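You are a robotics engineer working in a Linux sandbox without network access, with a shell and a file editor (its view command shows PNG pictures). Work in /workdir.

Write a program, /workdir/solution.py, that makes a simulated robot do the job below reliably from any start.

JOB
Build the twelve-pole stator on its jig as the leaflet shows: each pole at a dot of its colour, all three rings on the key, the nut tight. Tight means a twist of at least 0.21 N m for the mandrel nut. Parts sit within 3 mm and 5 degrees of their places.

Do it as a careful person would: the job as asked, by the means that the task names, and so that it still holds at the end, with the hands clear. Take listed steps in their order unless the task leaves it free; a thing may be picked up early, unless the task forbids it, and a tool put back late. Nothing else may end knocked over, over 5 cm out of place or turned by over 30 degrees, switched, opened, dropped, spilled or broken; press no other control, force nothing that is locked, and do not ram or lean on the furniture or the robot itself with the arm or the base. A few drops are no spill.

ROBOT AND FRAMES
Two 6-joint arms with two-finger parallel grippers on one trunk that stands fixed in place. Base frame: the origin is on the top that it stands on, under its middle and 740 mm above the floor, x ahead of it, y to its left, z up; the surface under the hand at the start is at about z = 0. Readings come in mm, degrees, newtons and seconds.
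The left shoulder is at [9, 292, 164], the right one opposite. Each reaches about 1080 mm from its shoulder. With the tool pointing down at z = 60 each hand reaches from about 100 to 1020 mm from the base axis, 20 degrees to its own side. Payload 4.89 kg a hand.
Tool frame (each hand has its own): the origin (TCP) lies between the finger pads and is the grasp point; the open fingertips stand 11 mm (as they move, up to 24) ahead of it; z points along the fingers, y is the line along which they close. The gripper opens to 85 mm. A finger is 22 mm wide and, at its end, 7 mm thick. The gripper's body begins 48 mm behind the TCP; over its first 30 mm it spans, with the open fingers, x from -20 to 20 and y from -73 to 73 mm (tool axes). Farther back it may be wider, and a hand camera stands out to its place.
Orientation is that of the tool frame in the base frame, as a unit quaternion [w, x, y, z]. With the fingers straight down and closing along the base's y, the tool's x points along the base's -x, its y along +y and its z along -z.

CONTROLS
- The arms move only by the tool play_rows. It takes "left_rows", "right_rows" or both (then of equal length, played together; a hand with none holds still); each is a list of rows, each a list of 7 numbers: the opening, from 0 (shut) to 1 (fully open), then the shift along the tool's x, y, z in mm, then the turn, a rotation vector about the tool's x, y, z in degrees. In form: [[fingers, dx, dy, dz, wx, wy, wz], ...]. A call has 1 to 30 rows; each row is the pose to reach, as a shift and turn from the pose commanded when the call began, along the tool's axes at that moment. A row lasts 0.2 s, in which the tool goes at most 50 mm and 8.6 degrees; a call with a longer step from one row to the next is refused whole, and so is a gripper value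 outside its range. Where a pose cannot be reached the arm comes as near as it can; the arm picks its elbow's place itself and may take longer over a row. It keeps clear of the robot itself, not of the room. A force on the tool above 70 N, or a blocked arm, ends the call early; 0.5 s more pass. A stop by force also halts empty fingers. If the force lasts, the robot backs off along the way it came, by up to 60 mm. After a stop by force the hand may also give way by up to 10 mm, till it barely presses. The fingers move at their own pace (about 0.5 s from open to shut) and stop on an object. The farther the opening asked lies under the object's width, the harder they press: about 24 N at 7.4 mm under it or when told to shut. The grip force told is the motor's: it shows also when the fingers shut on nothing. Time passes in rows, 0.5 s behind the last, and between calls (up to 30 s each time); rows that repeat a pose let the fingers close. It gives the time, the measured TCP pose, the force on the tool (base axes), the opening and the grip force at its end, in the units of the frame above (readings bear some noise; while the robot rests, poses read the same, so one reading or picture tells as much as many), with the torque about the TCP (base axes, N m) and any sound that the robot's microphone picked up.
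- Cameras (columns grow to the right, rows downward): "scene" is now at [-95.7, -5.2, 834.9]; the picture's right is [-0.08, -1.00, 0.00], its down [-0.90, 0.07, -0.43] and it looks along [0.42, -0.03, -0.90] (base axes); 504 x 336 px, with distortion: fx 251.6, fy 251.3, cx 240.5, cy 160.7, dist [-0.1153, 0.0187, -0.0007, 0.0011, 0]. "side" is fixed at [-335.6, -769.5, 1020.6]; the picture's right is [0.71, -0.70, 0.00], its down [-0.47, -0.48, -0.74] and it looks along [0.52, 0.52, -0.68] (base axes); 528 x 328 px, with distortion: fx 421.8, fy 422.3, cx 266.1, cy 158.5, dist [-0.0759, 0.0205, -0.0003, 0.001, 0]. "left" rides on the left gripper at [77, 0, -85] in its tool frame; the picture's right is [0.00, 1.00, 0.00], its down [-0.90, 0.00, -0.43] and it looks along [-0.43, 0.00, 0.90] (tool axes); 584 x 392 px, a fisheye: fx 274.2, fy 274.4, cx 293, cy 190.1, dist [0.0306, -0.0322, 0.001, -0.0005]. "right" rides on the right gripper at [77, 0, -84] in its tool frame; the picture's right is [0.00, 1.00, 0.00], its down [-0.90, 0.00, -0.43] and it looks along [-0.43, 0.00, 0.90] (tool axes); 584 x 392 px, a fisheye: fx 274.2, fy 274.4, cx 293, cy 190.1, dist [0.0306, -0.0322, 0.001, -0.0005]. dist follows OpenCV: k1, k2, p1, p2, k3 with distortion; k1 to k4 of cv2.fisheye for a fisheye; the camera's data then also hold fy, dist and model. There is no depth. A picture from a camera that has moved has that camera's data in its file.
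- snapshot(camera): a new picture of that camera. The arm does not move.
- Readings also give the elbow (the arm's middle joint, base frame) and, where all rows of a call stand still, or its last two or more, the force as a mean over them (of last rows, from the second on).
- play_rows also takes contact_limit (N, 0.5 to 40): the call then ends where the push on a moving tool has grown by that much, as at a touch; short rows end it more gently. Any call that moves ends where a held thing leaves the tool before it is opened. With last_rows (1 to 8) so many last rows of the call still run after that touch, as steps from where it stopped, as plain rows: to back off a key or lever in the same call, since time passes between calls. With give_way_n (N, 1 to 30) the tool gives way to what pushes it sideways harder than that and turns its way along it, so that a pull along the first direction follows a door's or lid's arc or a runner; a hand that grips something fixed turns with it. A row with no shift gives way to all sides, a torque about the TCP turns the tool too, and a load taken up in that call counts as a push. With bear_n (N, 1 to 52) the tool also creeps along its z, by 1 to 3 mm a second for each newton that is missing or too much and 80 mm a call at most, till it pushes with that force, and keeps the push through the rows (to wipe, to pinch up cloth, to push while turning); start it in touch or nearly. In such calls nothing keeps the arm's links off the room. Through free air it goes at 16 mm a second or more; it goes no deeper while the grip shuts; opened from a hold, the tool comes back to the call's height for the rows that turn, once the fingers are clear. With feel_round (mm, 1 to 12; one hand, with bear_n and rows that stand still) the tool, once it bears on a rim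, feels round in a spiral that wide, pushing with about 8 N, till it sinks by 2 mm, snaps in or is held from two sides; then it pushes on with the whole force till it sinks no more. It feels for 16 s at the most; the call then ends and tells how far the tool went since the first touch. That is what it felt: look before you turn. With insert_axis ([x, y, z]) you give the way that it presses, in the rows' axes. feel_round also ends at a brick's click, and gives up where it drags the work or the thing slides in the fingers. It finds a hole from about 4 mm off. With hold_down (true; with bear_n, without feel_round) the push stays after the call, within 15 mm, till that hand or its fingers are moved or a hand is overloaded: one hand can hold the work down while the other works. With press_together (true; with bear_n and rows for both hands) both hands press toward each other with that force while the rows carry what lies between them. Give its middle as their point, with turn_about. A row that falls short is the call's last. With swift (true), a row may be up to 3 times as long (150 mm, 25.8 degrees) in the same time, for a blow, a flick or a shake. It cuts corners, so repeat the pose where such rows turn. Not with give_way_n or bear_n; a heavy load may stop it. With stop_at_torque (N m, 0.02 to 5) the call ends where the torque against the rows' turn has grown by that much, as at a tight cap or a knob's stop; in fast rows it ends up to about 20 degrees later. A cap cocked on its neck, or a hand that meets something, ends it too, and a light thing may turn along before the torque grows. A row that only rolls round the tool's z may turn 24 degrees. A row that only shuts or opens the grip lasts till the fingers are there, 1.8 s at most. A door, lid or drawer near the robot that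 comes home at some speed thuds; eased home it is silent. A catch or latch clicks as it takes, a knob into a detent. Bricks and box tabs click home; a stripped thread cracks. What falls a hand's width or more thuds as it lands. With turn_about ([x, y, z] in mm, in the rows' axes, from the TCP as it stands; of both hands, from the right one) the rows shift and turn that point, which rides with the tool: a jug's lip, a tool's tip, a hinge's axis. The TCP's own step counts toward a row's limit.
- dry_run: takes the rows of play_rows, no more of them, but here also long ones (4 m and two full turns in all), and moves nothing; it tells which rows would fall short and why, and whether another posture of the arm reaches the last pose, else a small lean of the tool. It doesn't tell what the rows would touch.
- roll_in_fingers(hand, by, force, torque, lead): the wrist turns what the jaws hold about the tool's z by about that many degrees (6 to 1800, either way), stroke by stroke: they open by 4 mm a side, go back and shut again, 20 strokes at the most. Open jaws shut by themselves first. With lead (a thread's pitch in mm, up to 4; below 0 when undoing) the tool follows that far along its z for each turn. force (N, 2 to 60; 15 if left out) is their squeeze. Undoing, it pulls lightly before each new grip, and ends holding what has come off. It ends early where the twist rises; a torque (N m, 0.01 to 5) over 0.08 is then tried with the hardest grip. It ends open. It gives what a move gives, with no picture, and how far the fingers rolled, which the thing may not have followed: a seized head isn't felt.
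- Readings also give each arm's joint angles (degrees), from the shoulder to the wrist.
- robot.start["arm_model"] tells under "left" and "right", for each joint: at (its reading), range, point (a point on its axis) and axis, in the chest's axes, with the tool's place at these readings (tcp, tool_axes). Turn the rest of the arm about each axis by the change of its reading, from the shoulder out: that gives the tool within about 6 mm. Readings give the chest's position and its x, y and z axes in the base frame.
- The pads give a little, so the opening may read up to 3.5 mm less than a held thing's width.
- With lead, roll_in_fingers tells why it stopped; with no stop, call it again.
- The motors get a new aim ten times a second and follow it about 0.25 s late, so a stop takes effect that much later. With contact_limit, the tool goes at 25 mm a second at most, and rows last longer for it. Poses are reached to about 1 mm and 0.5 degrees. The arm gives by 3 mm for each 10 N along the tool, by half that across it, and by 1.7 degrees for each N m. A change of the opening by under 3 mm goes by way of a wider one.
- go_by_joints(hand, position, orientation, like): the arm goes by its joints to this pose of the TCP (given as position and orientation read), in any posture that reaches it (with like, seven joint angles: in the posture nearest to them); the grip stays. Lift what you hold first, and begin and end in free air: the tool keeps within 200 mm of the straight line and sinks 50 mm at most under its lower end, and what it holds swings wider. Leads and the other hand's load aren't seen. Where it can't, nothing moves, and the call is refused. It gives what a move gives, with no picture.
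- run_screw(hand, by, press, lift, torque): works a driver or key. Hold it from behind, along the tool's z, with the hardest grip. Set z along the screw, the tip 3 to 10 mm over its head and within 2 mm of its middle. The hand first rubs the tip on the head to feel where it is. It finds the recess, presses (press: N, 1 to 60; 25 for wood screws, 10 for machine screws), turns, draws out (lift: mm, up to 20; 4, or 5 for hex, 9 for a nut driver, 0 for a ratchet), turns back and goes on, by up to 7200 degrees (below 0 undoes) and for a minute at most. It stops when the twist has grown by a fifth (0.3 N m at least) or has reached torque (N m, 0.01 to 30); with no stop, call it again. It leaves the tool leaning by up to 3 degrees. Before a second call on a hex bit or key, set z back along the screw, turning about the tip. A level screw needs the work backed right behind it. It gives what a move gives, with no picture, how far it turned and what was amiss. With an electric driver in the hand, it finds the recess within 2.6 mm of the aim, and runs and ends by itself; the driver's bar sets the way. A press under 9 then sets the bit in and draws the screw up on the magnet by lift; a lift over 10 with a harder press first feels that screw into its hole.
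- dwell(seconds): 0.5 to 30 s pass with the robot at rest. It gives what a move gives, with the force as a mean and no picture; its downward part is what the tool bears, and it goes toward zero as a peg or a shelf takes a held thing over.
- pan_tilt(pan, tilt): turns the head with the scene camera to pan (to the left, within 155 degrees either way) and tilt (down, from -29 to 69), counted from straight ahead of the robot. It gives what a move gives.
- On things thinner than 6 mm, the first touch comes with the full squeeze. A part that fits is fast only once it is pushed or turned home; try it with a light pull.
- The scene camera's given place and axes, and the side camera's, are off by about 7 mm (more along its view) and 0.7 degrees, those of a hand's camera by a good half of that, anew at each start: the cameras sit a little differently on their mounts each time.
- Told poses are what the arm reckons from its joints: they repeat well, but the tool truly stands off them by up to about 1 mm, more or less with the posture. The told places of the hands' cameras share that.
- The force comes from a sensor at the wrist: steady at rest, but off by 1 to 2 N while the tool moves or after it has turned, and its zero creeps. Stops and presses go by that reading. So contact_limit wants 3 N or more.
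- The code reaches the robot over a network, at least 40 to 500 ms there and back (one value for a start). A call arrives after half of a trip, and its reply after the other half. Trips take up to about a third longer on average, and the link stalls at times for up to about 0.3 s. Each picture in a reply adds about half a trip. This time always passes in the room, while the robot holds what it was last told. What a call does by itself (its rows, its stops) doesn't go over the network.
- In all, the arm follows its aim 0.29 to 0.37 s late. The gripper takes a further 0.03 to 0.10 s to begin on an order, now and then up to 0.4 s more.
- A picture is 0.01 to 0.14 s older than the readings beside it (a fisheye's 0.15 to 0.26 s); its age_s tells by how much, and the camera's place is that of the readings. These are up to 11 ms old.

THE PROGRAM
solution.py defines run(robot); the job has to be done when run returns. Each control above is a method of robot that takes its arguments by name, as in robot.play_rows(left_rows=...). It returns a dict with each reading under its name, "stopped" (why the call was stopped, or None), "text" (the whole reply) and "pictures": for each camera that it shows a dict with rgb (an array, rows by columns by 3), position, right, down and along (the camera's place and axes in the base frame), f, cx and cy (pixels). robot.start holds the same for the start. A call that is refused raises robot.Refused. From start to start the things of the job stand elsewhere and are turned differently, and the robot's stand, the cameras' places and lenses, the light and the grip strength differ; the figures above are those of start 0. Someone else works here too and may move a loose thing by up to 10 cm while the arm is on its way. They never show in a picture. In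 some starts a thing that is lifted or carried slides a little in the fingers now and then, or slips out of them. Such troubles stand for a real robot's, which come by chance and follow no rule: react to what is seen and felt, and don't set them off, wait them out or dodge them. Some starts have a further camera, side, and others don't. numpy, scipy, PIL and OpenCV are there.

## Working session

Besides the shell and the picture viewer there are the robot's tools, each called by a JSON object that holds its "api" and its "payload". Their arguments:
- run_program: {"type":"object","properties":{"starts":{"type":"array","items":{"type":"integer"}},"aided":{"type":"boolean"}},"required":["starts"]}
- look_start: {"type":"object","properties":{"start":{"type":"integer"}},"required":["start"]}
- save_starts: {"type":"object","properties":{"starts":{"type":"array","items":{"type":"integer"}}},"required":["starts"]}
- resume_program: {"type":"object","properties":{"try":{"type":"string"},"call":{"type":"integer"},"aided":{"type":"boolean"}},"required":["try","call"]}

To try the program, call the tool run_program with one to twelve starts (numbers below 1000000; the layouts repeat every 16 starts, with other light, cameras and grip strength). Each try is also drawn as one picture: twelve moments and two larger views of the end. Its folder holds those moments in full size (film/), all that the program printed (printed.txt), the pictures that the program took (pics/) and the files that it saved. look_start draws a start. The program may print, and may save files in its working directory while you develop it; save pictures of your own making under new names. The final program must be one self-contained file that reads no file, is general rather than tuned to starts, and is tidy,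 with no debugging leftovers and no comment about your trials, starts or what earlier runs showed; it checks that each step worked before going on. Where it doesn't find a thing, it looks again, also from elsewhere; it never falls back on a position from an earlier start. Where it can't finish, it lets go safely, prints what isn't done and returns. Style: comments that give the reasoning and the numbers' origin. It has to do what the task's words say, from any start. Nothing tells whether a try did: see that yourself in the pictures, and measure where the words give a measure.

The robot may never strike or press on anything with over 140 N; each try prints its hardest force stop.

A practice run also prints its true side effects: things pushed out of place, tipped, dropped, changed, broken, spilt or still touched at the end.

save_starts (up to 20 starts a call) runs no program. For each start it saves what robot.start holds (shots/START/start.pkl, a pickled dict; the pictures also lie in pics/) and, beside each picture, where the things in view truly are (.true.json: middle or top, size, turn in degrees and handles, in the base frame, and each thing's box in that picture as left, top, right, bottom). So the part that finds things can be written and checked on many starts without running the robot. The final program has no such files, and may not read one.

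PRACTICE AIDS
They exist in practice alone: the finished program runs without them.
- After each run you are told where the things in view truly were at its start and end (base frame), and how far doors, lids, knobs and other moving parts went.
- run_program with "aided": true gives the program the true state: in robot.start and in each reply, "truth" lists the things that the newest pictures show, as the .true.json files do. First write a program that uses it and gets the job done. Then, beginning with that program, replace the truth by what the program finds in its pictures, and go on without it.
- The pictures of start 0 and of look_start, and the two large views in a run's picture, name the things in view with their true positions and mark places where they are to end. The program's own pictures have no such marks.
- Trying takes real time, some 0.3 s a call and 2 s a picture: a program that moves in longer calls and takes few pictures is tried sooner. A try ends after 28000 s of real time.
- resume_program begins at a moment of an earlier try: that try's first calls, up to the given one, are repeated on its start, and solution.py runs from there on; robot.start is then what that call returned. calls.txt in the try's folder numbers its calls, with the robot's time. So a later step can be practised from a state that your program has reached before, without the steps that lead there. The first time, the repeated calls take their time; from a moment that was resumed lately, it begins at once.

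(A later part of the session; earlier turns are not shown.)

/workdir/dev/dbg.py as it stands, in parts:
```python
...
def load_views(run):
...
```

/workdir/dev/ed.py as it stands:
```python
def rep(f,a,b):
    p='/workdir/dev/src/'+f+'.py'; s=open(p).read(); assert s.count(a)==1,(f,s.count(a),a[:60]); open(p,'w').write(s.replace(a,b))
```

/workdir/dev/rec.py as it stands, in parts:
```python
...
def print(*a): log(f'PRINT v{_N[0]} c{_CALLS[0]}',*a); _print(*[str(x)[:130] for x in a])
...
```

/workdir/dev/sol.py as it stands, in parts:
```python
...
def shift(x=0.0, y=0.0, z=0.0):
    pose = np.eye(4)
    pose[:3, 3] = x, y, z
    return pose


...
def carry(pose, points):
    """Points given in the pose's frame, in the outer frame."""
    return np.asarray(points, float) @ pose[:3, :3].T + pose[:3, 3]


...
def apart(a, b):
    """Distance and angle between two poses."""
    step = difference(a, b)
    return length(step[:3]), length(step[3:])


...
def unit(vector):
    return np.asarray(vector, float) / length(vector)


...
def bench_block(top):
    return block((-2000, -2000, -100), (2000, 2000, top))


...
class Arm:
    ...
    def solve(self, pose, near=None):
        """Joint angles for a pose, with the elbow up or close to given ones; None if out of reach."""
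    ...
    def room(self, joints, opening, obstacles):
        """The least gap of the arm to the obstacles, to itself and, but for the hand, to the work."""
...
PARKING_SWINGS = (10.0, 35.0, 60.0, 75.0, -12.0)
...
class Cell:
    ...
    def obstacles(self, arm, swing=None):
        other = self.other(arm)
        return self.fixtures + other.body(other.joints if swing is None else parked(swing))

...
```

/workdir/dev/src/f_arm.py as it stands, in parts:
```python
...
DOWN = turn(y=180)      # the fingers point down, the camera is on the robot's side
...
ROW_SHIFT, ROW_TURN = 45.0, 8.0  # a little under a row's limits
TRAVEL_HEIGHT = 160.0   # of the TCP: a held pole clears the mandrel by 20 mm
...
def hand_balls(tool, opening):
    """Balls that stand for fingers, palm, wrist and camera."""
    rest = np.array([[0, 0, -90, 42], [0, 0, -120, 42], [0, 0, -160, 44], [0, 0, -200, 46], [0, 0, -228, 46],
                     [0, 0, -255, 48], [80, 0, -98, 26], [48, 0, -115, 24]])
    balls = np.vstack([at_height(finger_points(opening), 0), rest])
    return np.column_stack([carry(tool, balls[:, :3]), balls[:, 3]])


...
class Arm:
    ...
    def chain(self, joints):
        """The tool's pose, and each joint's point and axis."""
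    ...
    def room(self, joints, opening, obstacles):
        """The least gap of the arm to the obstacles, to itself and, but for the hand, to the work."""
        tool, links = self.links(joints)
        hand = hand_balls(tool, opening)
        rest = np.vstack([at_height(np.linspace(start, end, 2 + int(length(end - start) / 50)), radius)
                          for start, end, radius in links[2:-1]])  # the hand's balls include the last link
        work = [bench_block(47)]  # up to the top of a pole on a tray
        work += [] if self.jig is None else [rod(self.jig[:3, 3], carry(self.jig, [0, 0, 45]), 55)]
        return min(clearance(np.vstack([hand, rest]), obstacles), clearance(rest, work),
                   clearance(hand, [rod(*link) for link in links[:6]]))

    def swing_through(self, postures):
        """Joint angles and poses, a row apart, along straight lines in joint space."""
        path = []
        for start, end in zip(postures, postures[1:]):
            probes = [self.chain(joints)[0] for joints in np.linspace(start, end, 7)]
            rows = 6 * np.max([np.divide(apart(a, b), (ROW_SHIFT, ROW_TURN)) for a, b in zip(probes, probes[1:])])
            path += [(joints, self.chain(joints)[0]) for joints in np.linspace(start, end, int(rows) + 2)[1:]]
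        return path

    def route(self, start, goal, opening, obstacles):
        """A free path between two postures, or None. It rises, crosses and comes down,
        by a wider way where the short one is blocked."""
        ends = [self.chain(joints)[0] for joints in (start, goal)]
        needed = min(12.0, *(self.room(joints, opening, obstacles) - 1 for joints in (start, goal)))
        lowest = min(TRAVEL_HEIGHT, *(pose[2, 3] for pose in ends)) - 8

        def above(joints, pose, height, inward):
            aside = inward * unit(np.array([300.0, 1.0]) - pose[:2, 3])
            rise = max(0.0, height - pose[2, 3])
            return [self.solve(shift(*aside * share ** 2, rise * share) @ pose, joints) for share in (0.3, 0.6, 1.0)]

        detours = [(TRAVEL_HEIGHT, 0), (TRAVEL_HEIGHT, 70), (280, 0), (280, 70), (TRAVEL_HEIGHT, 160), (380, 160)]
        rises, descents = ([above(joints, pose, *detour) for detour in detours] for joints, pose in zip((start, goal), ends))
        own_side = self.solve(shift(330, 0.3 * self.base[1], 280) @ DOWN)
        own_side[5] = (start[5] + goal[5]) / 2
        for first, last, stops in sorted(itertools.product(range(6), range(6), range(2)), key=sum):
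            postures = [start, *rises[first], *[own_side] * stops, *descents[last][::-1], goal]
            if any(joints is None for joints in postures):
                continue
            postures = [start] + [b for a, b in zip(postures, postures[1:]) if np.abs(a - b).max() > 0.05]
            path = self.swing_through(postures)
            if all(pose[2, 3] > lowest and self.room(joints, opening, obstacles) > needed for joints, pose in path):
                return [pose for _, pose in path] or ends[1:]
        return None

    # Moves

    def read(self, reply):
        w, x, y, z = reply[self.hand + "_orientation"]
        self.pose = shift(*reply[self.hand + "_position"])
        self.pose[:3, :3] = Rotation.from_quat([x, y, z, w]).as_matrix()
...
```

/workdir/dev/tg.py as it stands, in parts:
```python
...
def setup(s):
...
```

```bash
cd /workdir/dev; cat src/j_job.py; cat lg.sh; cat mk.sh; cat rec.py
```

```text
# ---------------------------------------------------------------- building the stator

ATTEMPTS = 16     # for one part; taking it anew counts as one
NUT_PITCH = 1.25  # the stud is M8


class Job:
    def __init__(self, robot):
        self.robot = robot
        self.cell = Cell(robot)
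        self.bench = Bench(self.cell)
        self.to_do = {name: list(seats) for name, seats in STEPS.items()}
        self.poles = {}  # those built in, with their seats

    def build(self):
        for arm in self.cell.arms:
            self.bench.views += self.cell.calibrate(arm)
            self.bench.survey(arm)
        self.bench.take_stock(self.bench.views)
        for _ in range(30):  # 17 parts, and some to build in again
            name = next((name for name, seats in self.to_do.items() if seats), None)
            if name is None:
                return
            arm = self.install(name, self.to_do[name])
            try:
                if name in POLE_COLOURS and self.bench.dropped:
                    self.count_poles(arm)
                if self.poles and name != "nut":  # the nut leaves no room for the knuckles
                    self.true_up(arm)
            except (Setback, self.robot.Refused) as setback:
                print(f"checking the poles: {setback}")

    def install(self, name, seats):
        """Builds one part in, and strikes its seat off the list. Returns the arm that did it."""
        for _ in range(ATTEMPTS):
            try:
                self.bench.free_hand()
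                part = self.bench.find(name)
                arm, number = self.bench.arms_for(part.middle)[0], self.seat_of(part, seats)
                if number is None:
                    self.bench.pick_up(part, seats)
                    arm, _, grip = self.bench.held
                    if not grip.fit_to_build:
                        continue
                    number = self.put_in(seats)
                elif part.shape is POLE:  # it may be wedged, and would then take the hub along if pulled
                    outward, _, height, _, lean, _ = difference(arm.jig @ seats[number], part.pose)
                    self.square(arm, arm.jig @ seats[number], shift(outward, 0, max(height, 0)) @ turn(y=lean))
                part.pose = arm.jig @ seats[number]
                self.bench.lose(part)  # until it is felt and seen in its seat
                self.press(arm, part)
                self.check_by_sight(arm, part)
            except (Setback, self.robot.Refused) as setback:
                print(f"{name}: {setback}")
                continue
            self.bench.built.append(part)
            self.bench.lost_at = None
            seat = seats.pop(number)
            if part.shape is POLE:
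                self.poles[part] = seat
            return arm
        raise Impasse(f"the {name} part could not be built in")

    def seat_of(self, part, seats):
        """The number of the seat that a part has dropped into, if any."""
        for number, seat in enumerate(seats):
            if part.shape is POLE:
                foot = shift(-13, 0, 8)  # of the dovetail, which is 20 mm long
                offset = difference(self.cell.jig @ seat @ foot, part.pose @ foot)
                is_in = abs(offset[2]) < 19 and length(offset[3:]) < 20
            else:
                offset = difference(self.cell.jig @ seat, part.pose)
                is_in = abs(offset[2]) < 3 and tilt(part.pose) < 12 and part.name != "nut"
            if is_in and length(offset[:2]) < 5 and self.bench.doubts(part) < 3:
                return number
        return None

    def put_in(self, seats):
        """Brings the held part into one of its seats and lets go. Returns the seat's number."""
        arm, part, _ = self.bench.held
        number, seat = self.bring_over(seats)
        height = arm.aim[2, 3]
        try:
            if part.shape is POLE:
                self.slide_in_pole(seat)
            elif part.name == "nut":
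                self.screw_on_nut(seat)
            else:
                self.slide_on_ring(seat)
        finally:
            arm.move(shift(z=height - arm.aim[2, 3]) @ arm.aim, pace=10)
        return number

    def bring_over(self, seats):
        """Carries the held part over one of its seats. Returns which, and its pose as seen from there."""
        arm, part, grip = self.bench.held
        height = 14 + (POLES_TOP if part.shape is POLE else STUD_TOP)  # clear of the poles or the stud, even if it has slid
        goals = [arm.jig @ seat @ grip.pose for seat in seats]
        for number in np.argsort([apart(arm.pose, goal)[1] for goal in goals]):
            try:
                self.cell.go(arm, shift(z=height - seats[number][2, 3]) @ goals[number], [goals[number]])
            except Unreachable:
                continue
            view = arm.look()
            self.bench.see_held(view)
            return number, jig_seen_in(view, arm.jig) @ seats[number]
        raise Setback("its seat is out of reach")

    def lower(self, pose, pace=CREEP, push=TOUCH):
        """Moves the held part to a pose, or till it meets that push. Returns how far above the pose it ends."""
        arm, _, grip = self.bench.held
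        touched = arm.move(pose @ grip.pose, pace=pace, rest=2, contact_limit=push)
        self.bench.feel_held()
        log('  lower', touched, pose[2,3].round(1), difference(pose, arm.pose @ inverse(grip.pose)), arm.force, arm.opening)
        return (arm.pose @ inverse(grip.pose))[2, 3] - pose[2, 3]

    def neighbours(self, seat):
        return [part for part in self.bench.built if part.shape is POLE and 10 < apart(part.pose, seat)[0] < 30]

    def slide_in_pole(self, seat):
        arm, _, grip = self.bench.held
        # The pole is let go a little above the plate, where the knuckles still clear the stud. The inner
        # pad is wider than the gap between two neighbours, so beside one it has to stay above its top.
        pads = carry(grip.pose, finger_points(grip.width))[:, 2].min()
        release = max(2.5, POLE.height - pads + 1.5 if self.neighbours(seat) else 0)
        # Held outward, the pole's inner flange passes the hub's edge. The dovetail enters 20 mm
        # above the seat, where the slot's mouth catches it from about a millimetre to the side.
        for outward, aside in ((0.7, 0), (0.7, 1.2), (0.7, -1.2), (1.7, 0), (-0.3, 0), (1.2, 2.4), (1.2, -2.4)):
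            if (self.lower(seat @ shift(outward, aside, 32), pace=4) < 2
                    and self.lower(seat @ shift(outward, aside, 14)) < 2
                    and self.lower(seat @ shift(outward / 2, aside / 2, release)) < 4):
                self.bench.release(4.0)
                return
            arm.move(shift(z=14) @ arm.aim, pace=5)
        raise Setback("it doesn't go into its slot")

    def slide_on_ring(self, seat):
        arm, part, _ = self.bench.held
        over_key = KEY_TOP - seat[2, 3]
        # The mandrel's chamfer and the key's pointed end guide a ring that is pushed a little.
        for angle, push in ((0, 9), (0, 16), (4, 16), (-4, 16), (9, 12), (-9, 12), (15, 12), (-15, 12)):
            goal = seat @ turn(z=angle)
            if (self.lower(goal @ shift(z=over_key + 4), pace=4) < 2
                    and self.lower(goal @ shift(z=over_key - 6), push=push) < 2
                    and self.lower(goal @ shift(z=min(5, over_key - 6)), pace=3, push=push) < 2
                    and self.lower(goal @ shift(z=-2), push=push) < 5):
                self.bench.release(4.0 if part.name == "flange" else 9.0)  # the flange's boss lies between the poles
                return
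            arm.move(shift(z=over_key + 4) @ goal @ self.bench.held[2].pose, pace=5)
        raise Setback("it doesn't go down over the key")

    def screw_on_nut(self, seat):
        arm, _, _ = self.bench.held
        self.lower(seat @ shift(z=14), pace=3)
        if not 2 < self.lower(seat, pace=1) < 12:  # the stud stands 9 mm above the terminal ring
            raise Setback("it didn't meet the stud")
        self.bench.held, self.bench.lost_at = None, seat[:3, 3]  # rolling ends with open fingers
        for _ in range(5):  # it takes some six turns
            if arm.roll(900, NUT_PITCH, torque=0.27):  # the job asks for 0.21 N m
                arm.roll(20, NUT_PITCH, torque=0.35)   # for a margin; the pads hold little more
                return
        raise Setback("it doesn't get tight")

    def go_above(self, arm, tool, height):
        """Brings the fingers over a pose, whichever way round is nearer. Returns the pose chosen."""
        for pose in sorted((tool, tool @ turn(z=180)), key=lambda pose: apart(arm.pose, pose)[1]):
            try:
                self.cell.go(arm, shift(z=height) @ pose, [pose])
                return pose
            except Unreachable:
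                continue
        raise Unreachable("the seat is out of reach")

    def press(self, arm, part):
        """Pushes a part home with both fingertips, and checks that it then stands as high as it should."""
        # The tips land on a pole's two flanges, or beside the mandrel, clear of the key and the terminal posts.
        arm.asked_opening = 12.0 if part.name in (*POLE_COLOURS, "nut") else 27.0
        across = turn(z=90) if part.shape is POLE else np.eye(4)
        give = 0.9  # of the fingers, under this push
        on_top = part.pose @ across @ shift(z=part.shape.height + fingertip(arm.asked_opening) - give) @ DOWN
        on_top = self.go_above(arm, on_top, 18)
        arm.move(shift(z=-3) @ on_top, pace=2, rest=2, contact_limit=12)
        proud = arm.pose[2, 3] - on_top[2, 3]
        log('  press', round(proud, 1), arm.force)
        arm.move(shift(z=18) @ on_top, pace=10)
        if abs(proud) > 1.8:
            raise Setback(f"it stands {proud:.1f} mm off its height")

    def views_from_above(self, arm):
        """Views straight down on the mandrel, each with the hand's shadow on another side."""
        arm.asked_opening, top = FULL_OPENING, carry(arm.jig, [0, 0, POLES_TOP])
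        now = heading(arm.pose) + 180
        views = filter(None, (self.cell.view_from(arm, [looking_at(top, 165, now + yaw, 15.5, 10)])
                              for yaw in (0, 80, -80, 160)))
        first = next(views, None)
        if first is None:
            raise Unreachable("there is no view from above")
        return itertools.chain([first], views)

    def check_by_sight(self, arm, part):
        for view in self.views_from_above(arm):
            if shows_in_seat(part, view):
                return
        raise Setback("it doesn't show in its seat")

    def count_poles(self, arm):
        """A mishap can push a pole out of its slot. Any that has gone is put back on the list."""
        gone = list(self.poles)
        for view in self.views_from_above(arm):
            gone = [part for part in gone if not shows_in_seat(part, view)]
            if not gone:
                return
        for part in gone:
            print(f"{part.name}: it has left its seat")
            self.to_do[part.name].append(self.poles.pop(part))
            self.bench.built.remove(part)
            self.bench.lost_at = part.middle

    def true_up(self, arm):
        """A dovetail's play lets a pole twist by 6 degrees, more than the job allows. This squares any that has."""
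        for _ in range(8):
            views = []
            for allowed, view in zip((2.2, 2.7), self.views_from_above(arm)):  # a view tells a twist to about a degree
                views.append(view)
                twists = {part: twist_of(part.name, arm.jig @ seat, views) for part, seat in self.poles.items()}
                log('  twists', view.n, list(twists.values()), [tr(arm.jig @ seat).split('yaw')[-1] for seat in self.poles.values()] if max(map(abs, twists.values())) > allowed else '')
                worst = max(twists, key=lambda part: abs(twists[part]))
                if abs(twists[worst]) < allowed:
                    return
            self.square(arm, arm.jig @ self.poles[worst], twisted(twists[worst]))

    def square(self, arm, seat, error):
        """Takes a pole that is off its seat by the top of its outer flange, and sets it straight."""
        arm.asked_opening = 12.0
        pinch = shift(9.6, 0, 37.5 + fingertip(2)) @ turn(z=90) @ DOWN  # a millimetre above the bobbin's bridge
        tool = self.go_above(arm, seat @ error @ pinch, 12)
        goal = seat @ inverse(seat @ error) @ tool
        arm.move(tool, pace=CREEP, rest=2, contact_limit=TOUCH)
        if arm.pose[2, 3] < tool[2, 3] + 2:
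            arm.set_opening(0)
            log('  pinch', arm.opening, arm.force, tr(seat))
            arm.move(shift(z=tool[2, 3] - goal[2, 3]) @ goal, pace=1, rest=2)
            if error[2, 3] > 1:
                arm.move(goal, pace=CREEP, contact_limit=15)
            log('  turned', arm.opening, arm.force, tr(seat))
            arm.set_opening(12.0)
        arm.move(shift(z=tool[2, 3] + 12 - arm.aim[2, 3]) @ arm.aim, pace=6)

    def withdraw(self):
        """Leaves nothing in the hands, and the hands clear of the work."""
        for _ in range(3):
            try:
                self.bench.free_hand()
                for arm in sorted(self.cell.arms, key=lambda arm: arm.pose[2, 3]):
                    self.cell.park(arm, PARKING_SWINGS[0])
                return
            except (Setback, Impasse, self.robot.Refused):
                if self.bench.held:  # it is set down on whatever is under it
                    arm = self.bench.held[0]
                    arm.move(shift(z=-arm.aim[2, 3]) @ arm.aim, pace=3, contact_limit=3)
                    self.bench.release(11)


def run(robot):
    job = Job(robot)
    try:
        job.build()
    except (Setback, Impasse, robot.Refused) as reason:
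        print(f"Stopped: {reason}.")
    job.withdraw()
    left = [f"{len(seats)} x {name}" + " pole" * (name in POLE_COLOURS) for name, seats in job.to_do.items() if seats]
    print("Not built in: " + ", ".join(left) if left else "The stator is built and its nut is tight.")
#!/bin/sh
# lg.sh RUN_startS [from,to]
grep -v "lower\|dots\|sight\|twists\|^stock\|unreach\|  held\|  press\|^left\|^right\|pinch\|turned\|  roll" /workdir/runs/$1/log.txt | sed 's/ cpu[0-9]*//; s/true [a-z]* [a-z]*/T/; s/INSPECT/I/; s/\.[0-9]*//g; s/  */ /g; s/ c[0-9][0-9]*//; s/array//; s/stopped in row//' | cut -c1-130 | sed -n "${2:-1,200}p"
#!/bin/sh
cd /workdir/dev; cat src/*.py > sol.py; cat sol.py rec.py > ../solution.py; echo "log=print" >> sol.py

# ---- dev only
import pickle as _pk, time as _time
np.set_printoptions(precision=2,suppress=True,linewidth=170)
_T=[None]; _N=[0]; TAG=['']
def _save(v,robot_truth=None):
    d=dict(v.__dict__); d['rgb']=v.raw; del d['raw']; d['truth']=robot_truth
    _pk.dump(d,open(f'v{_N[0]:03d}_{TAG[0]}.pkl','wb')); _N[0]+=1
_vi=View.__init__
def _vi2(self,picture,*a,**k): _vi(self,picture,*a,**k); self.raw=np.asarray(picture['rgb'],np.uint8)
View.__init__=_vi2
_look=Arm.look
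def _look2(self,*a):
    v=_look(self,*a); v.hand=self.hand; v.n=_N[0]; _save(v,_T[0]); return v
Arm.look=_look2
_LOG=open('log.txt','w')
def log(*a): print(*a,file=_LOG,flush=True)

def _wrap(cls,name,after=None):
    f=getattr(cls,name)
    def g(self,*a,**k):
        old=TAG[0]; TAG[0]={'calibrate':'cal'}.get(name,name)
        try: r=f(self,*a,**k)
        finally: TAG[0]=old
        if after: after(self,r,*a)
        return r
    setattr(cls,name,g)
_CALLS=[0]
def _truth(arm,p):
    T=_T[0]
    if not T: return ''
    t=min(T,key=lambda t:length(t['centre']-p.middle)); return f"true {t['name']} {t['centre']} y{t['yaw']} t{t['tilt']}"
_wrap(Cell,'calibrate',lambda s,r,arm:(_pk.dump((arm.mount,arm.jig),open(f'mount_{arm.hand}.pkl','wb')),log(arm.hand,difference(NOMINAL_MOUNT,arm.mount),arm.jig[:3,3],round(heading(arm.jig),2))))
_wrap(Bench,'survey'); _wrap(Bench,'search_round'); _wrap(Job,'bring_over')
_wrap(Job,'check_by_sight'); _wrap(Job,'true_up')
_wrap(Bench,'take_stock',lambda s,r,*a:log('stock',len(s.parts),'; '.join(f'{p.name[:4]} {p.middle[0]:.0f},{p.middle[1]:.0f} t{tilt(p.pose):.0f} m{p.merit:.1f}' for p in s.parts)))
_wrap(Bench,'inspect',lambda s,r,arm,p:log(f'INSPECT v{_N[0]} c{_CALLS[0]} cpu{_time.process_time():.0f}',arm.hand,p.name,p.middle,round(heading(p.pose)),round(tilt(p.pose)),_truth(arm,p)))
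_wrap(Bench,'grasp',lambda s,r,arm,p,g,v:log(f'  grasp c{_CALLS[0]}',g.pose[:3,3],'slant',round(slant(g.pose)),round(slant(arm.pose)),g.width,g.opening,g.fit_to_build))
_wrap(Bench,'set_down',lambda s,r:log(f'  set down c{_CALLS[0]}',s.parts[0].middle))
_print=print
def log(*a): _print(*a,file=_LOG,flush=True)
def print(*a): log(f'PRINT v{_N[0]} c{_CALLS[0]}',*a); _print(*[str(x)[:130] for x in a])
class _Count:
    def __init__(s,r): s._r=r
    def __getattr__(s,n):
        f=getattr(s._r,n)
        if n in('start','Refused'): return f
        def g(*a,**k):
            _CALLS[0]+=1; r=f(*a,**k); t=r.get('text',''); _T[0]=r.get('truth') or _T[0]
            if 'heard' in t: log('   HEARD',_CALLS[0],t[t.index('heard'):][:60].split(chr(10))[0])
            return r
        return g
_run=run
def run(robot): _run(_Count(robot)); log('END cpu',round(_time.process_time()))

def trh(s,view):
    if not _T[0] or not s.held: return f'v{view.n}'
    arm,p,g=s.held; e=view.tool@inverse(g.pose); h={'terminal ring':18,'star ring':10,'flange':18}.get(p.name,p.shape.height)
    m=carry(e,[-1.18*(p.shape is POLE),0,h/2]); t=min(_T[0],key=lambda t:length(t['centre']-m))
    return f"TRUE v{view.n} {(view.tool[:3,:3].T@(t['centre']-m)).round(1)} yaw {round(wrap(t['yaw']+90*(p.shape is not POLE)-heading(e)))} t{t['tilt']}"

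def tr(seat):
    if not _T[0]: return ''
    m=carry(seat,[-1.18,0,20.7]); t=min(_T[0],key=lambda t:length(t['centre']-m))
    return f"T {(seat[:3,:3].T@(t['centre']-m)).round(1)} yaw {round(wrap(t['yaw']-heading(seat)))} t{t['tilt']}"
_wrap(Bench,'note_best',lambda s,r,*a:log(f'comb v{_N[0]}',[(p.name,p.middle.round(),round(tilt(p.pose)),round(float(p.merit),2),_truth(0,p)) for p in s.parts[:1]]))
```

```bash
cd /workdir; grep -n "unreachable" runs/023_start10/log.txt | head -12 | cut -c1-250; echo ...; grep -v unreachable runs/023_start10/log.txt | head -50 | cut -c1-200
```

```text
9:  unreachable [ 259.8  -379.97   26.54] (row 1: the arm would meet the other arm; short by 142.0 mm and 53.0 degrees; no clear posture reaches the las
11:  unreachable [ 259.8  -379.97   26.54] (row 1: the arm would meet the other arm; short by 142.0 mm and 53.0 degrees; no clear posture reaches the las
...
left [-0.98  0.98  3.43  0.06  0.18  0.35] [275.34  20.06   0.61] -179.9
right [ 2.67 -2.21 -4.04 -0.1  -0.16  0.52] [274.74  19.97   0.04] -179.94
stock 17 red 358,158 t0 m0.7; yell 363,340 t1 m0.9; yell 381,281 t0 m0.6; red 197,-146 t5 m0.4; red 257,-232 t3 m0.6; blue 417,-371 t2 m0.8; blue 357,-417 t2 m0.8; yell 185,-206 t1 m0.4; blue 317,261 
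PRINT v24 c88 hub: it is not where it was
stock 17 hub 93,-3 t0 m1.5; red 358,158 t0 m0.7; yell 363,340 t1 m0.9; yell 381,281 t0 m0.6; red 197,-146 t5 m0.4; red 257,-232 t3 m0.6; blue 417,-371 t2 m0.8; blue 357,-417 t2 m0.8; yell 185,-206 t1 
INSPECT v28 c104 cpu35 left hub [93.29 -3.23  9.66] -38 0 true slotted hub [93.0, -3.0, 10.0] y-128.0 t0
  grasp c116 [ 0.2   0.   26.54] slant 30 30 58.1 69.0 True
PRINT v29 c117 hub: its seat is out of reach
PRINT v29 c1355 Stopped: there is no place to set a part down.
PRINT v29 c2599 Not built in: 1 x hub, 1 x flange, 1 x star ring, 1 x terminal ring, 1 x nut
END cpu 4099
```

```bash
cd /workdir; sed -n 105,122p runs/023_start10/calls.txt | cut -c1-260; cat dev/tg.py; ls runs/023_start10 | head -50; sh dev/lg.sh 023_start13; sh dev/lg.sh 023_start5
```

```text
105 194.6 s dry_run
106 195.0 s dry_run
107 199.9 s play_rows
108 200.2 s dry_run
109 201.5 s play_rows
110 202.6 s go_by_joints
111 202.9 s snapshot
112 205.1 s play_rows
113 208.2 s play_rows
114 209.9 s play_rows
115 211.2 s play_rows
116 212.7 s play_rows
117 213.0 s dry_run
118 215.8 s play_rows
119 216.2 s dry_run
120 218.5 s dry_run
121 220.3 s dry_run
122 222.3 s dry_run
from dbg import *
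import json
class R: pass
def setup(s):
    r=R(); r.start=pickle.load(open(f'../shots/{s}/start.pkl','rb')); j=Job(r); c=j.cell
    c.jig=shift(*{2:(225,-30),13:(225,-30),8:(275,20),10:(275,20),15:(275,20)}.get(s,(275,-30)))@turn(z=180); c.fixtures+=walls(c.jig)
    for a in c.arms: a.jig=c.jig; a.joints=parked(10.); a.parked_at=10.
    th={}
    for f in glob.glob(f'../shots/{s}/pics/*.true.json'):
        for t in json.load(open(f))['things']: th[(t['name'],tuple(t['centre']))]=t
    for t in th.values():
        p=Part.__new__(Part); p.name,p.pose=true_pose(t); p.shape=SHAPES[p.name]
        if t['tilt']>30: p.pose=shift(283.5,92.9,20)@turn(z=84)@turn(y=56)@shift(z=-20.7)
        j.bench.parts.append(p)
    return j
if __name__=='__main__':
  for s in map(int,sys.argv[1:]):
    j=setup(s); b=j.bench; t0=time.time()
    for p in b.parts:
        t=time.time(); pl=next(b.plans(p,b.arms_for(p.middle),STEPS[p.name]),None)
        if pl is None: print(s,p.name,p.middle,'NONE',round(time.time()-t,1)); continue
        a,g=pl
        if slant(g.pose)>1 or not g.fit_to_build or g.opening-g.width<10 or time.time()-t>5: print(s,p.name,p.middle,a.hand,g.pose[:3,3],round(slant(g.pose)),round(slant(p.pose@g.pose)),g.width,g.opening,g.fit_to_build,round(time.time()-t,1))
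    print(s,'time',round(time.time()-t0))
calls.txt
film
film.png
log.txt
mount_left.pkl
mount_right.pkl
pics
printed.txt
solution.py
v000_cal.pkl
v001_cal.pkl
v002_cal.pkl
v003_cal.pkl
v004_cal.pkl
v005_cal.pkl
v006_survey.pkl
v007_survey.pkl
v008_survey.pkl
v009_survey.pkl
v010_survey.pkl
v011_cal.pkl
v012_cal.pkl
v013_cal.pkl
v014_cal.pkl
v015_cal.pkl
v016_cal.pkl
v017_survey.pkl
v018_survey.pkl
v019_survey.pkl
v020_survey.pkl
v021_survey.pkl
v022_inspect.pkl
v023_inspect.pkl
v024_search_round.pkl
v025_search_round.pkl
v026_inspect.pkl
v027_inspect.pkl
v028_grasp.pkl
I v34 left hub [371 79 9] 15 0 T [372, 79, 10] y-75 t0
 grasp [-3 -1 26] slant 15 15 58 69 True
I v39 left flange [96 -1 8] -86 0 T [97, -2, 9] y-178 t0
 grasp [ 1 5 33] slant 15 15 34 44 True
 HEARD 189 heard: thud
PRINT v40 flange:  9 (left hand): the held thing left the tool
I v44 left flange [104 -4 8] -85 0 T [105, -5, 9] y-176 t0
 grasp [ 0 5 32] slant 15 15 34 44 True
I v49 right star ring [ 380 -109 5] -14 0 T [380, -110, 5] y-104 t0
 grasp [-0 0 22] slant 0 0 54 65 True
I v54 right terminal ring [ 364 -215 5] 179 0 T [364, -216, 9] y88 t0
 grasp [-8 4 20] slant 60 60 56 68 False
 set down [ 380 -319 28]
FLIPPED terminal ring
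comb v57 [('terminal ring', ([ 384, -356, 11]), 166, 0, 'T [384, -356, 5] y162 t169')]
I v59 right terminal ring [ 383 -356 10 ] 70 169 T [384, -356, 5] y162 t169
 grasp [10 -0 -9] slant 120 49 56 68 False
 set down [ 400 -340 29]
I v62 right terminal ring [ 390 -360 4] -114 0 T [390, -361, 9] y156 t0
PRINT v63 terminal ring: it has moved
comb v65 [('terminal ring', ([ 325, -418, 7]), 3, 0, 'T [323, -419, 9] y154 t0')]
I v77 left terminal ring [ 322 -418 3] -116 0 T [323, -419, 9] y154 t0
 grasp [-0 0 21] slant 0 0 56 68 True
I v82 right nut [ 462 -221 11] 0 0 T [280, -224, 25] y-155 t0
 grasp [ 8 -8 34] slant 60 60 29 40 False
 set down [ 480 -280 19]
FLIPPED nut
comb v85 [('nut', ([ 480, -295, 22]), 82, 0, 'T [280, -224, 25] y-155 t0')]
comb v95 [('nut', ([ 479, -293, 15]), 88, 0, 'T [280, -224, 25] y-155 t0')]
I v97 right nut [ 479 -294 13] -128 91 T [280, -224, 25] y-155 t0
 grasp [-14 3 32] slant 45 45 29 40 False
 set down [ 419 -259 11]
I v100 right nut [ 419 -258 11 ] 0 0 T [280, -224, 25] y-155 t0
 grasp [-0 0 35] slant 0 0 30 40 True
PRINT v103 The stator is built and its nut is tight
END 347
I v24 left hub [448 155 9] 85 0 T [449, 155, 10] y-5 t0
 grasp [-0 0 24 ] slant 0 0 58 69 True
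I v29 left flange [410 260 9] 19 0 T [410, 260, 9] y-72 t0
 grasp [-0 0 32] slant 0 0 34 44 True
PRINT v31 flange: it has slid in the fingers
 HEARD 149 heard: thud
PRINT v31 flange:  9 (left hand): the held thing left the tool
I v35 right flange [ 239 -218 12] -133 0 T [239, -219, 13] y137 t0
 grasp [ 0 0 32] slant 0 0 33 44 True
I v40 right star ring [369 -74 4 ] 80 0 T [370, -75, 5] y-10 t0
 grasp [-0 -0 22] slant 0 0 54 65 True
I v45 right terminal ring [ 456 -299 4] 97 0 T [456, -300, 9] y7 t0
 grasp [-9 0 21] slant 60 60 56 68 False
 set down [ 479 -380 28]
FLIPPED terminal ring
comb v48 [('terminal ring', ([ 467, -411, 9]), 168, 0, 'T [467, -410, 5] y158 t169')]
I v50 right terminal ring [ 466 -410 9] 67 169 T [467, -410, 5] y158 t169
 grasp [ 6 10 -13] slant 120 55 56 68 False
 set down [ 480 -380 29]
I v53 right terminal ring [ 459 -395 4 ] 166 0 T [459, -396, 9] y76 t0
 grasp [-0 -0 21] slant 0 0 56 68 True
I v58 right nut [ 412 -414 11] 0 0 T [367, -330, 21] y-124 t0
 grasp [ 4 -15 26] slant 60 60 30 40 False
 set down [ 480 -380 17]
FLIPPED nut
comb v61 [('blue', ([ 306, -203, 25]), 1, 0, 'T [307, -203, 25] y-180 t0')]
comb v71 [('blue', ([ 276, -425, 19]), 1, 0, 'T [276, -425, 21] y139 t0')]
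comb v81 [('nut', ([ 487, -382, 14]), 94, 0, 'T [367, -330, 21] y-124 t0')]
I v83 right nut [ 486 -382 15 ] 42 91 T [367, -330, 21] y-124 t0
 grasp [-13 0 31] slant 45 46 29 40 False
 set down [ 440 -280 12 ]
I v86 right nut [ 440 -280 10 ] 12 0 T [387, -217, 21] y61 t0
 grasp [ 0 -0 36 ] slant 0 0 30 40 True
PRINT v89 The stator is built and its nut is tight
END 400
```

```bash
cd /workdir/dev; sed -n 183,192p ../runs/023_start13/calls.txt; cat sh2.py; OMP_NUM_THREADS=1 python sh2.py 023_start10 26 28 023_start13 38 39
```

```text
183 365.3 s play_rows
184 367.0 s play_rows
185 368.6 s play_rows
186 370.2 s play_rows
187 370.4 s dry_run
188 370.8 s dry_run
189 373.4 s play_rows
190 375.0 s play_rows
191 375.5 s dry_run
192 377.5 s play_rows
from dbg import *
o=[]
for a in sys.argv[1:]:
    if '_' in a: V={v.n:v for v in load_views(a)}; continue
    v=V[int(a)]; im=(255*(v.raw/255.)**.7).astype(np.uint8).copy(); cv2.putText(im,f'{a} {v.tag}',(3,14),0,.5,(255,255,0),1); o.append(im); print(a,v.tool[:3,3],v.tool[:3,2],v.tool[:3,0],v.opening if hasattr(v,'opening') else '')
tile(o,'a',2 if len(o)<5 else 3)
26 [ 84.9  -4.2 131.3] [-0.11 -0.01 -0.99] [ 0.99  0.08 -0.11] 
28 [109.6 -16.2  61.8] [-0.39  0.31 -0.87] [-0.68  0.53  0.5 ] 
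38 [112.2 -14.2 126.6] [-0.26  0.22 -0.94] [ 0.72 -0.6  -0.34] 
39 [112.5  -5.1  73.7] [-0.26  0.05 -0.96] [-0.95  0.19  0.26] 
```

View /workdir/pics/a.png

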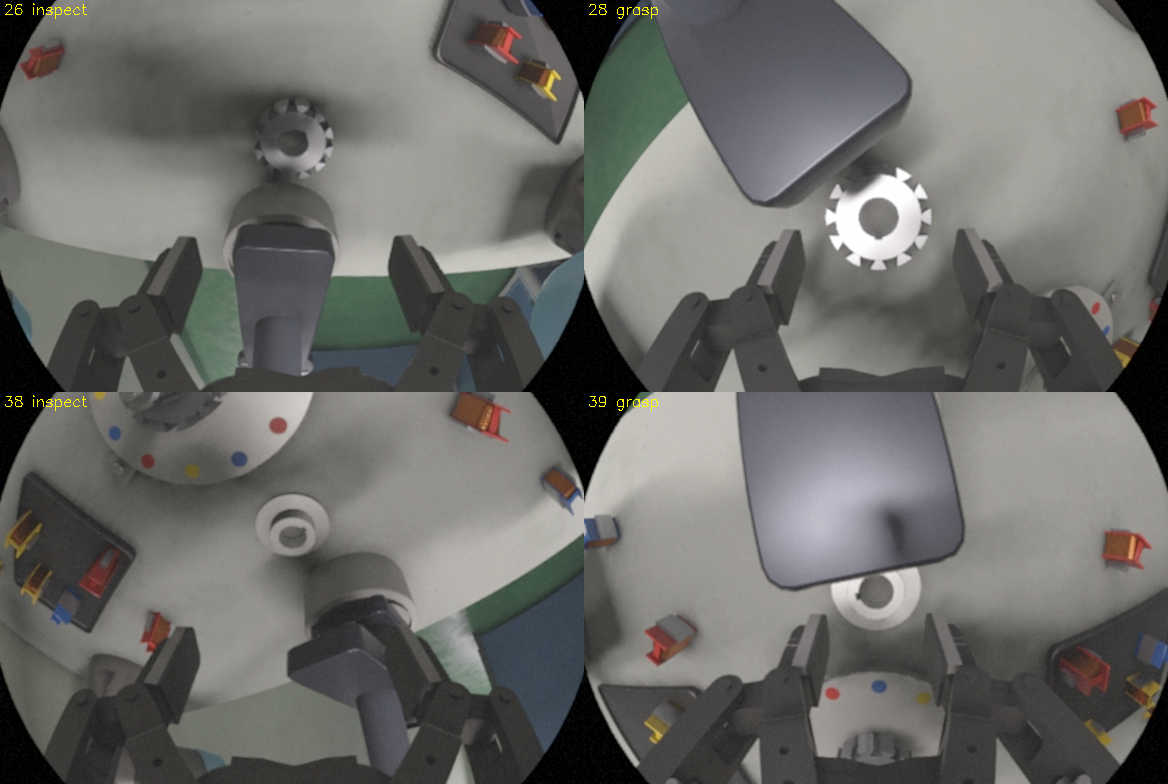

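```bash
cd /workdir/dev; sh mk.sh; cat > u1.py <<'E'
from tg import *
j=setup(10); c=j.cell; arm=c.arms[0]
V={v.n:v for v in load_views('023_start10')}
hover=V[28].tool; tool=hover@shift(z=42); p=shift(z=8)@tool@shift(z=8-42)
q=arm.solve(p); print(p[:3,3],q)
for sw in PARKING_SWINGS:
    ob=c.obstacles(arm,sw); print(sw,arm.room(q,58,ob))
ob=c.obstacles(arm,35.)
for dz in (0,10,20,30,50,80,100):
  for dx in (0,10,30,70):
    q2=arm.solve(shift(dx,0,dz)@p,q); print(dz,dx,None if q2 is None else (q2.round(),round(arm.room(q2,58,ob),1),round(arm.room(q2,58,[bench_block(-100)]),1)))
E
OMP_NUM_THREADS=1 python u1.py
```

```text
[106.46 -13.73  62.87] [ 59.75  16.63 113.27 101.74  79.44  19.07]
10.0 15.71958796299841
35.0 15.71958796299841
60.0 15.71958796299841
75.0 15.71958796299841
-12.0 15.71958796299841
0 0 (array([ 60.,  17., 113., 102.,  79.,  19.]), np.float64(15.7), np.float64(53.0))
0 10 (array([ 59.,  17., 113., 101.,  80.,  18.]), np.float64(23.1), np.float64(53.0))
0 30 (array([ 57.,  18., 112., 101.,  81.,  17.]), np.float64(38.7), np.float64(53.0))
0 70 (array([ 53.,  19., 109.,  99.,  83.,  13.]), np.float64(53.0), np.float64(53.0))
10 0 (array([ 60.,  16., 113., 100.,  79.,  19.]), np.float64(12.1), np.float64(53.0))
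10 10 (array([ 59.,  16., 112., 100.,  80.,  18.]), np.float64(18.5), np.float64(53.0))
10 30 (array([ 57.,  17., 111.,  99.,  81.,  17.]), np.float64(33.9), np.float64(53.0))
10 70 (array([ 53.,  18., 109.,  98.,  83.,  13.]), np.float64(53.0), np.float64(53.0))
20 0 (array([ 60.,  15., 112.,  99.,  79.,  19.]), np.float64(6.3), np.float64(53.0))
20 10 (array([ 59.,  15., 112.,  98.,  80.,  18.]), np.float64(13.8), np.float64(53.0))
20 30 (array([ 57.,  16., 111.,  98.,  81.,  17.]), np.float64(29.0), np.float64(53.0))
20 70 (array([ 53.,  18., 108.,  97.,  83.,  13.]), np.float64(53.0), np.float64(53.0))
30 0 (array([ 60.,  14., 111.,  97.,  79.,  19.]), np.float64(3.6), np.float64(53.0))
30 10 (array([ 59.,  14., 111.,  97.,  80.,  18.]), np.float64(8.1), np.float64(53.0))
30 30 (array([ 57.,  15., 110.,  96.,  81.,  17.]), np.float64(25.9), np.float64(53.0))
30 70 (array([ 53.,  17., 107.,  95.,  83.,  13.]), np.float64(53.0), np.float64(53.0))
50 0 (array([ 60.,  12., 110.,  94.,  79.,  19.]), np.float64(-0.3), np.float64(53.0))
50 10 (array([ 59.,  13., 109.,  94.,  80.,  18.]), np.float64(7.3), np.float64(53.0))
50 30 (array([ 57.,  13., 108.,  93.,  81.,  17.]), np.float64(25.6), np.float64(53.0))
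50 70 (array([ 53.,  15., 106.,  92.,  83.,  13.]), np.float64(53.0), np.float64(53.0))
80 0 (array([ 60.,  10., 108.,  90.,  79.,  19.]), np.float64(20.1), np.float64(53.0))
80 10 (array([ 59.,  11., 107.,  89.,  80.,  18.]), np.float64(24.0), np.float64(53.0))
80 30 (array([ 57.,  11., 106.,  89.,  81.,  17.]), np.float64(34.7), np.float64(53.0))
80 70 (array([ 53.,  13., 104.,  88.,  83.,  13.]), np.float64(53.0), np.float64(53.0))
100 0 (array([ 60.,   9., 106.,  87.,  79.,  19.]), np.float64(37.3), np.float64(53.0))
100 10 (array([ 59.,   9., 105.,  86.,  80.,  18.]), np.float64(41.2), np.float64(53.0))
100 30 (array([ 57.,  10., 104.,  86.,  81.,  17.]), np.float64(50.4), np.float64(53.0))
100 70 (array([ 53.,  12., 102.,  85.,  83.,  13.]), np.float64(53.0), np.float64(53.0))
```

```bash
cd /workdir/dev; cat ed.py; cat src/a_head.py
```

```text
def rep(f,a,b):
    p='/workdir/dev/src/'+f+'.py'; s=open(p).read(); assert s.count(a)==1,(f,s.count(a),a[:60]); open(p,'w').write(s.replace(a,b))
"""Builds the twelve-pole stator on its jig.

The leaflet's order is: hub, four red, four yellow and four blue poles, locking
flange, star ring, terminal ring, nut.

The fits leave about a millimetre of play, less than the cameras and arms are off
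by. So each hand camera is first calibrated on the jig's twelve dots, every part is
located by fitting its model to the pictures, and a held part is lined up in a
picture that shows both it and the dots. Each step is checked by touch and by sight.

Units are mm, degrees and N. A pose is a 4 x 4 matrix in the base frame.
"""
import itertools

import cv2
import numpy as np
from scipy import fft, ndimage
from scipy.optimize import least_squares
from scipy.spatial.transform import Rotation


# ---------------------------------------------------------------- poses

def shift(x=0.0, y=0.0, z=0.0):
    pose = np.eye(4)
    pose[:3, 3] = x, y, z
    return pose


def turn(x=0.0, y=0.0, z=0.0):
    """The pose turned by the rotation vector (x, y, z)."""
    pose = np.eye(4)
    pose[:3, :3] = cv2.Rodrigues(np.radians([float(x), float(y), float(z)]))[0]
    return pose


def frame(x_axis, y_axis, z_axis, origin):
    pose = np.eye(4)
    pose[:3] = np.column_stack([x_axis, y_axis, z_axis, origin])
    return pose


def inverse(pose):
    return np.linalg.inv(pose)


def carry(pose, points):
    """Points given in the pose's frame, in the outer frame."""
    return np.asarray(points, float) @ pose[:3, :3].T + pose[:3, 3]


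def rotation_vector(pose):
    return Rotation.from_matrix(pose[:3, :3]).as_rotvec(degrees=True)


def nudge(step):
    """The pose for six numbers: a shift and a rotation vector."""
    return shift(*step[:3]) @ turn(*step[3:])


def difference(a, b):
    """The six numbers that take pose a to pose b, in a's axes."""
    relative = inverse(a) @ b
    return np.concatenate([relative[:3, 3], rotation_vector(relative)])


def apart(a, b):
    """Distance and angle between two poses."""
    step = difference(a, b)
    return length(step[:3]), length(step[3:])


def length(vector):
    return float(np.linalg.norm(vector))


def unit(vector):
    return np.asarray(vector, float) / length(vector)


def heading(pose):
    return np.degrees(np.arctan2(pose[1, 0], pose[0, 0]))


def tilt(pose):
    return np.degrees(np.arccos(np.clip(pose[2, 2], -1, 1)))


def wrap(angle):
    return (angle + 180.0) % 360.0 - 180.0


def polar(radius, angle):
    angle = np.radians(angle)
    return np.stack([radius * np.cos(angle), radius * np.sin(angle)], -1)


def at_height(points, z):
    return np.concatenate([points, np.full(points.shape[:-1] + (1,), float(z))], -1)
```

```bash
cd /workdir/dev; rm -rf src_023; cp -r src src_023; cat > p1.py <<'E'
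from ed import rep
s=open('src/f_arm.py').read()
a=s.index('    def swing_through'); b=s.index('    # Moves')
new='''    def swing_through(self, postures):
        """Joint angles, a row apart, along straight lines in joint space."""
        path = [postures[0]]
        for start, end in zip(postures, postures[1:]):
            if np.abs(start - end).max() > 0.05:
                probes = [self.chain(joints)[0] for joints in np.linspace(start, end, 7)]
                rows = 6 * np.max([np.divide(apart(a, b), (ROW_SHIFT, ROW_TURN)) for a, b in zip(probes, probes[1:])])
                path += list(np.linspace(start, end, int(rows) + 2)[1:])
        return path

    def route(self, start, goal, opening, obstacles):
        """The poses along a free path between two postures, or None. It rises, crosses and
        comes down, by a wider way where the short one is blocked."""
        needed = min(12.0, *(self.room(joints, opening, obstacles) - 1 for joints in (start, goal)))
        lowest = min(TRAVEL_HEIGHT, *(self.chain(joints)[0][2, 3] for joints in (start, goal))) - 8

        def free_path(*postures):
            path = [] if any(joints is None for joints in postures) else self.swing_through(postures)
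            free = (self.chain(joints)[0][2, 3] > lowest and self.room(joints, opening, obstacles) > needed for joints in path)
            return path if all(free) else []

        # A rise goes to a height, and bends toward the open bench: late, or at once to get out from under something.
        detours = [(TRAVEL_HEIGHT, 0, 2), (TRAVEL_HEIGHT, 70, 2), (280, 0, 2), (280, 70, 2), (TRAVEL_HEIGHT, 70, 1),
                   (TRAVEL_HEIGHT, 160, 2), (380, 160, 2), (TRAVEL_HEIGHT, 70, 0.5)]

        @functools.lru_cache(None)
        def rise(end, detour):
            joints, (height, inward, lateness) = (start, goal)[end], detours[detour]
            pose = self.chain(joints)[0]
            aside, up = inward * unit([300, 1] - pose[:2, 3]), max(0.0, height - pose[2, 3])
            return free_path(joints, *(self.solve(shift(*aside * share ** lateness, up * share) @ pose, joints)
                                       for share in (0.15, 0.35, 0.6, 1.0)))

        own_side = self.solve(shift(330, 0.3 * self.base[1], 280) @ DOWN)
        own_side[5] = (start[5] + goal[5]) / 2
        for first, last, stops in sorted(itertools.product(range(len(detours)), range(len(detours)), range(2)), key=sum):
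            crossing = rise(0, first) and rise(1, last) and free_path(rise(0, first)[-1], *[own_side] * stops, rise(1, last)[-1])
            if crossing:
                path = rise(0, first)[1:] + crossing[1:-1] + rise(1, last)[::-1]
                return [self.chain(joints)[0] for joints in path]
        return None

'''
open('src/f_arm.py','w').write(s[:a]+new+s[b:])
rep('a_head','import itertools\n','import functools\nimport itertools\n')
rep('f_arm','''        hand = hand_balls(tool, opening)
        rest =''','''        hand = hand_balls(tool, opening)
        if self.asked_opening == 0:  # a ball round whatever is held
            hand = np.vstack([hand, [*carry(tool, [0, 0, 24]), 34]])
        rest =''')
E
python p1.py; sh mk.sh; cat > u1.py <<'E'
from tg import *
for run,s,n in (('023_start10',10,28),('023_start13',13,39)):
  j=setup(s); c=j.cell; arm=c.arms[0]; arm.asked_opening=0
  V={v.n:v for v in load_views(run)}
  hover=V[n].tool; tool=hover@shift(z=42); p=shift(z=8)@tool@shift(z=8-42)
  q=arm.solve(p); ob=c.obstacles(arm,10.); print(p[:3,3],q,arm.room(q,58,ob))
  g=arm.solve(shift(*c.jig[:2,3],120)@DOWN); t=time.time(); r=arm.route(q,g,58,ob); print(time.time()-t,[p[:3,3].round() for p in r])
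  t=time.time(); r=arm.route(g,q,58,ob); print(time.time()-t,[p[:3,3].round() for p in r])
  t=time.time(); r=arm.route(g,g,58,ob); print(time.time()-t,[p[:3,3].round() for p in r])
  g=arm.solve(shift(*c.jig[:2,3],220)@DOWN);t=time.time(); r=arm.route(g,g,58,ob); print(time.time()-t,[p[:3,3].round() for p in r])
E
OMP_NUM_THREADS=1 python u1.py
```

```text
[106.46 -13.73  62.87] [ 59.75  16.63 113.27 101.74  79.44  19.07] 14.731038041711834
0.2343130111694336 [array([133., -12.,  77.]), array([148., -11.,  97.]), array([161., -10., 121.]), array([176.,  -8., 160.]), array([191.,  -6., 157.]), array([205.,  -3., 155.]), array([220.,   0., 154.]), array([234.,   4., 154.]), array([248.,   9., 155.]), array([262.,  14., 157.]), array([275.,  20., 160.]), array([275.,  20., 144.]), array([275.,  20., 134.]), array([275.,  20., 126.]), array([275.,  20., 120.])]
0.4342687129974365 [array([275.,  20., 126.]), array([275.,  20., 134.]), array([275.,  20., 144.]), array([275.,  20., 160.]), array([262.,  14., 157.]), array([248.,   9., 155.]), array([234.,   4., 154.]), array([220.,   0., 154.]), array([205.,  -3., 155.]), array([191.,  -6., 157.]), array([176.,  -8., 160.]), array([161., -10., 121.]), array([148., -11.,  97.]), array([133., -12.,  77.]), array([106., -14.,  63.])]
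0.06909036636352539 [array([275.,  20., 126.]), array([275.,  20., 134.]), array([275.,  20., 144.]), array([275.,  20., 160.]), array([275.,  20., 160.]), array([275.,  20., 144.]), array([275.,  20., 134.]), array([275.,  20., 126.]), array([275.,  20., 120.])]
0.021508455276489258 [array([275.,  20., 220.])]
[110.44  -4.69  73.98] [ 58.27   5.49 126.34 121.32  78.95  46.16] 11.652216581153311
0.1718583106994629 [array([121.,  -4.,  87.]), array([135.,  -4., 104.]), array([152.,  -3., 126.]), array([180.,  -3., 160.]), array([196., -11., 158.]), array([210., -20., 158.]), array([225., -30., 160.]), array([225., -30., 144.]), array([225., -30., 134.]), array([225., -30., 126.]), array([225., -30., 120.])]
0.3107261657714844 [array([225., -30., 126.]), array([225., -30., 134.]), array([225., -30., 144.]), array([225., -30., 160.]), array([210., -20., 158.]), array([196., -11., 158.]), array([180.,  -3., 160.]), array([152.,  -3., 126.]), array([135.,  -4., 104.]), array([121.,  -4.,  87.]), array([110.,  -5.,  74.])]
0.08270931243896484 [array([225., -30., 126.]), array([225., -30., 134.]), array([225., -30., 144.]), array([225., -30., 160.]), array([225., -30., 160.]), array([225., -30., 144.]), array([225., -30., 134.]), array([225., -30., 126.]), array([225., -30., 120.])]
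0.02249598503112793 [array([225., -30., 220.])]
```

```bash
cd /workdir; sh dev/mk.sh; tail -3 solution.py | cut -c1-80
```

```text
    m=carry(seat,[-1.18,0,20.7]); t=min(_T[0],key=lambda t:length(t['centre']-m)
    return f"T {(seat[:3,:3].T@(t['centre']-m)).round(1)} yaw {round(wrap(t['yaw
_wrap(Bench,'note_best',lambda s,r,*a:log(f'comb v{_N[0]}',[(p.name,p.middle.rou
```

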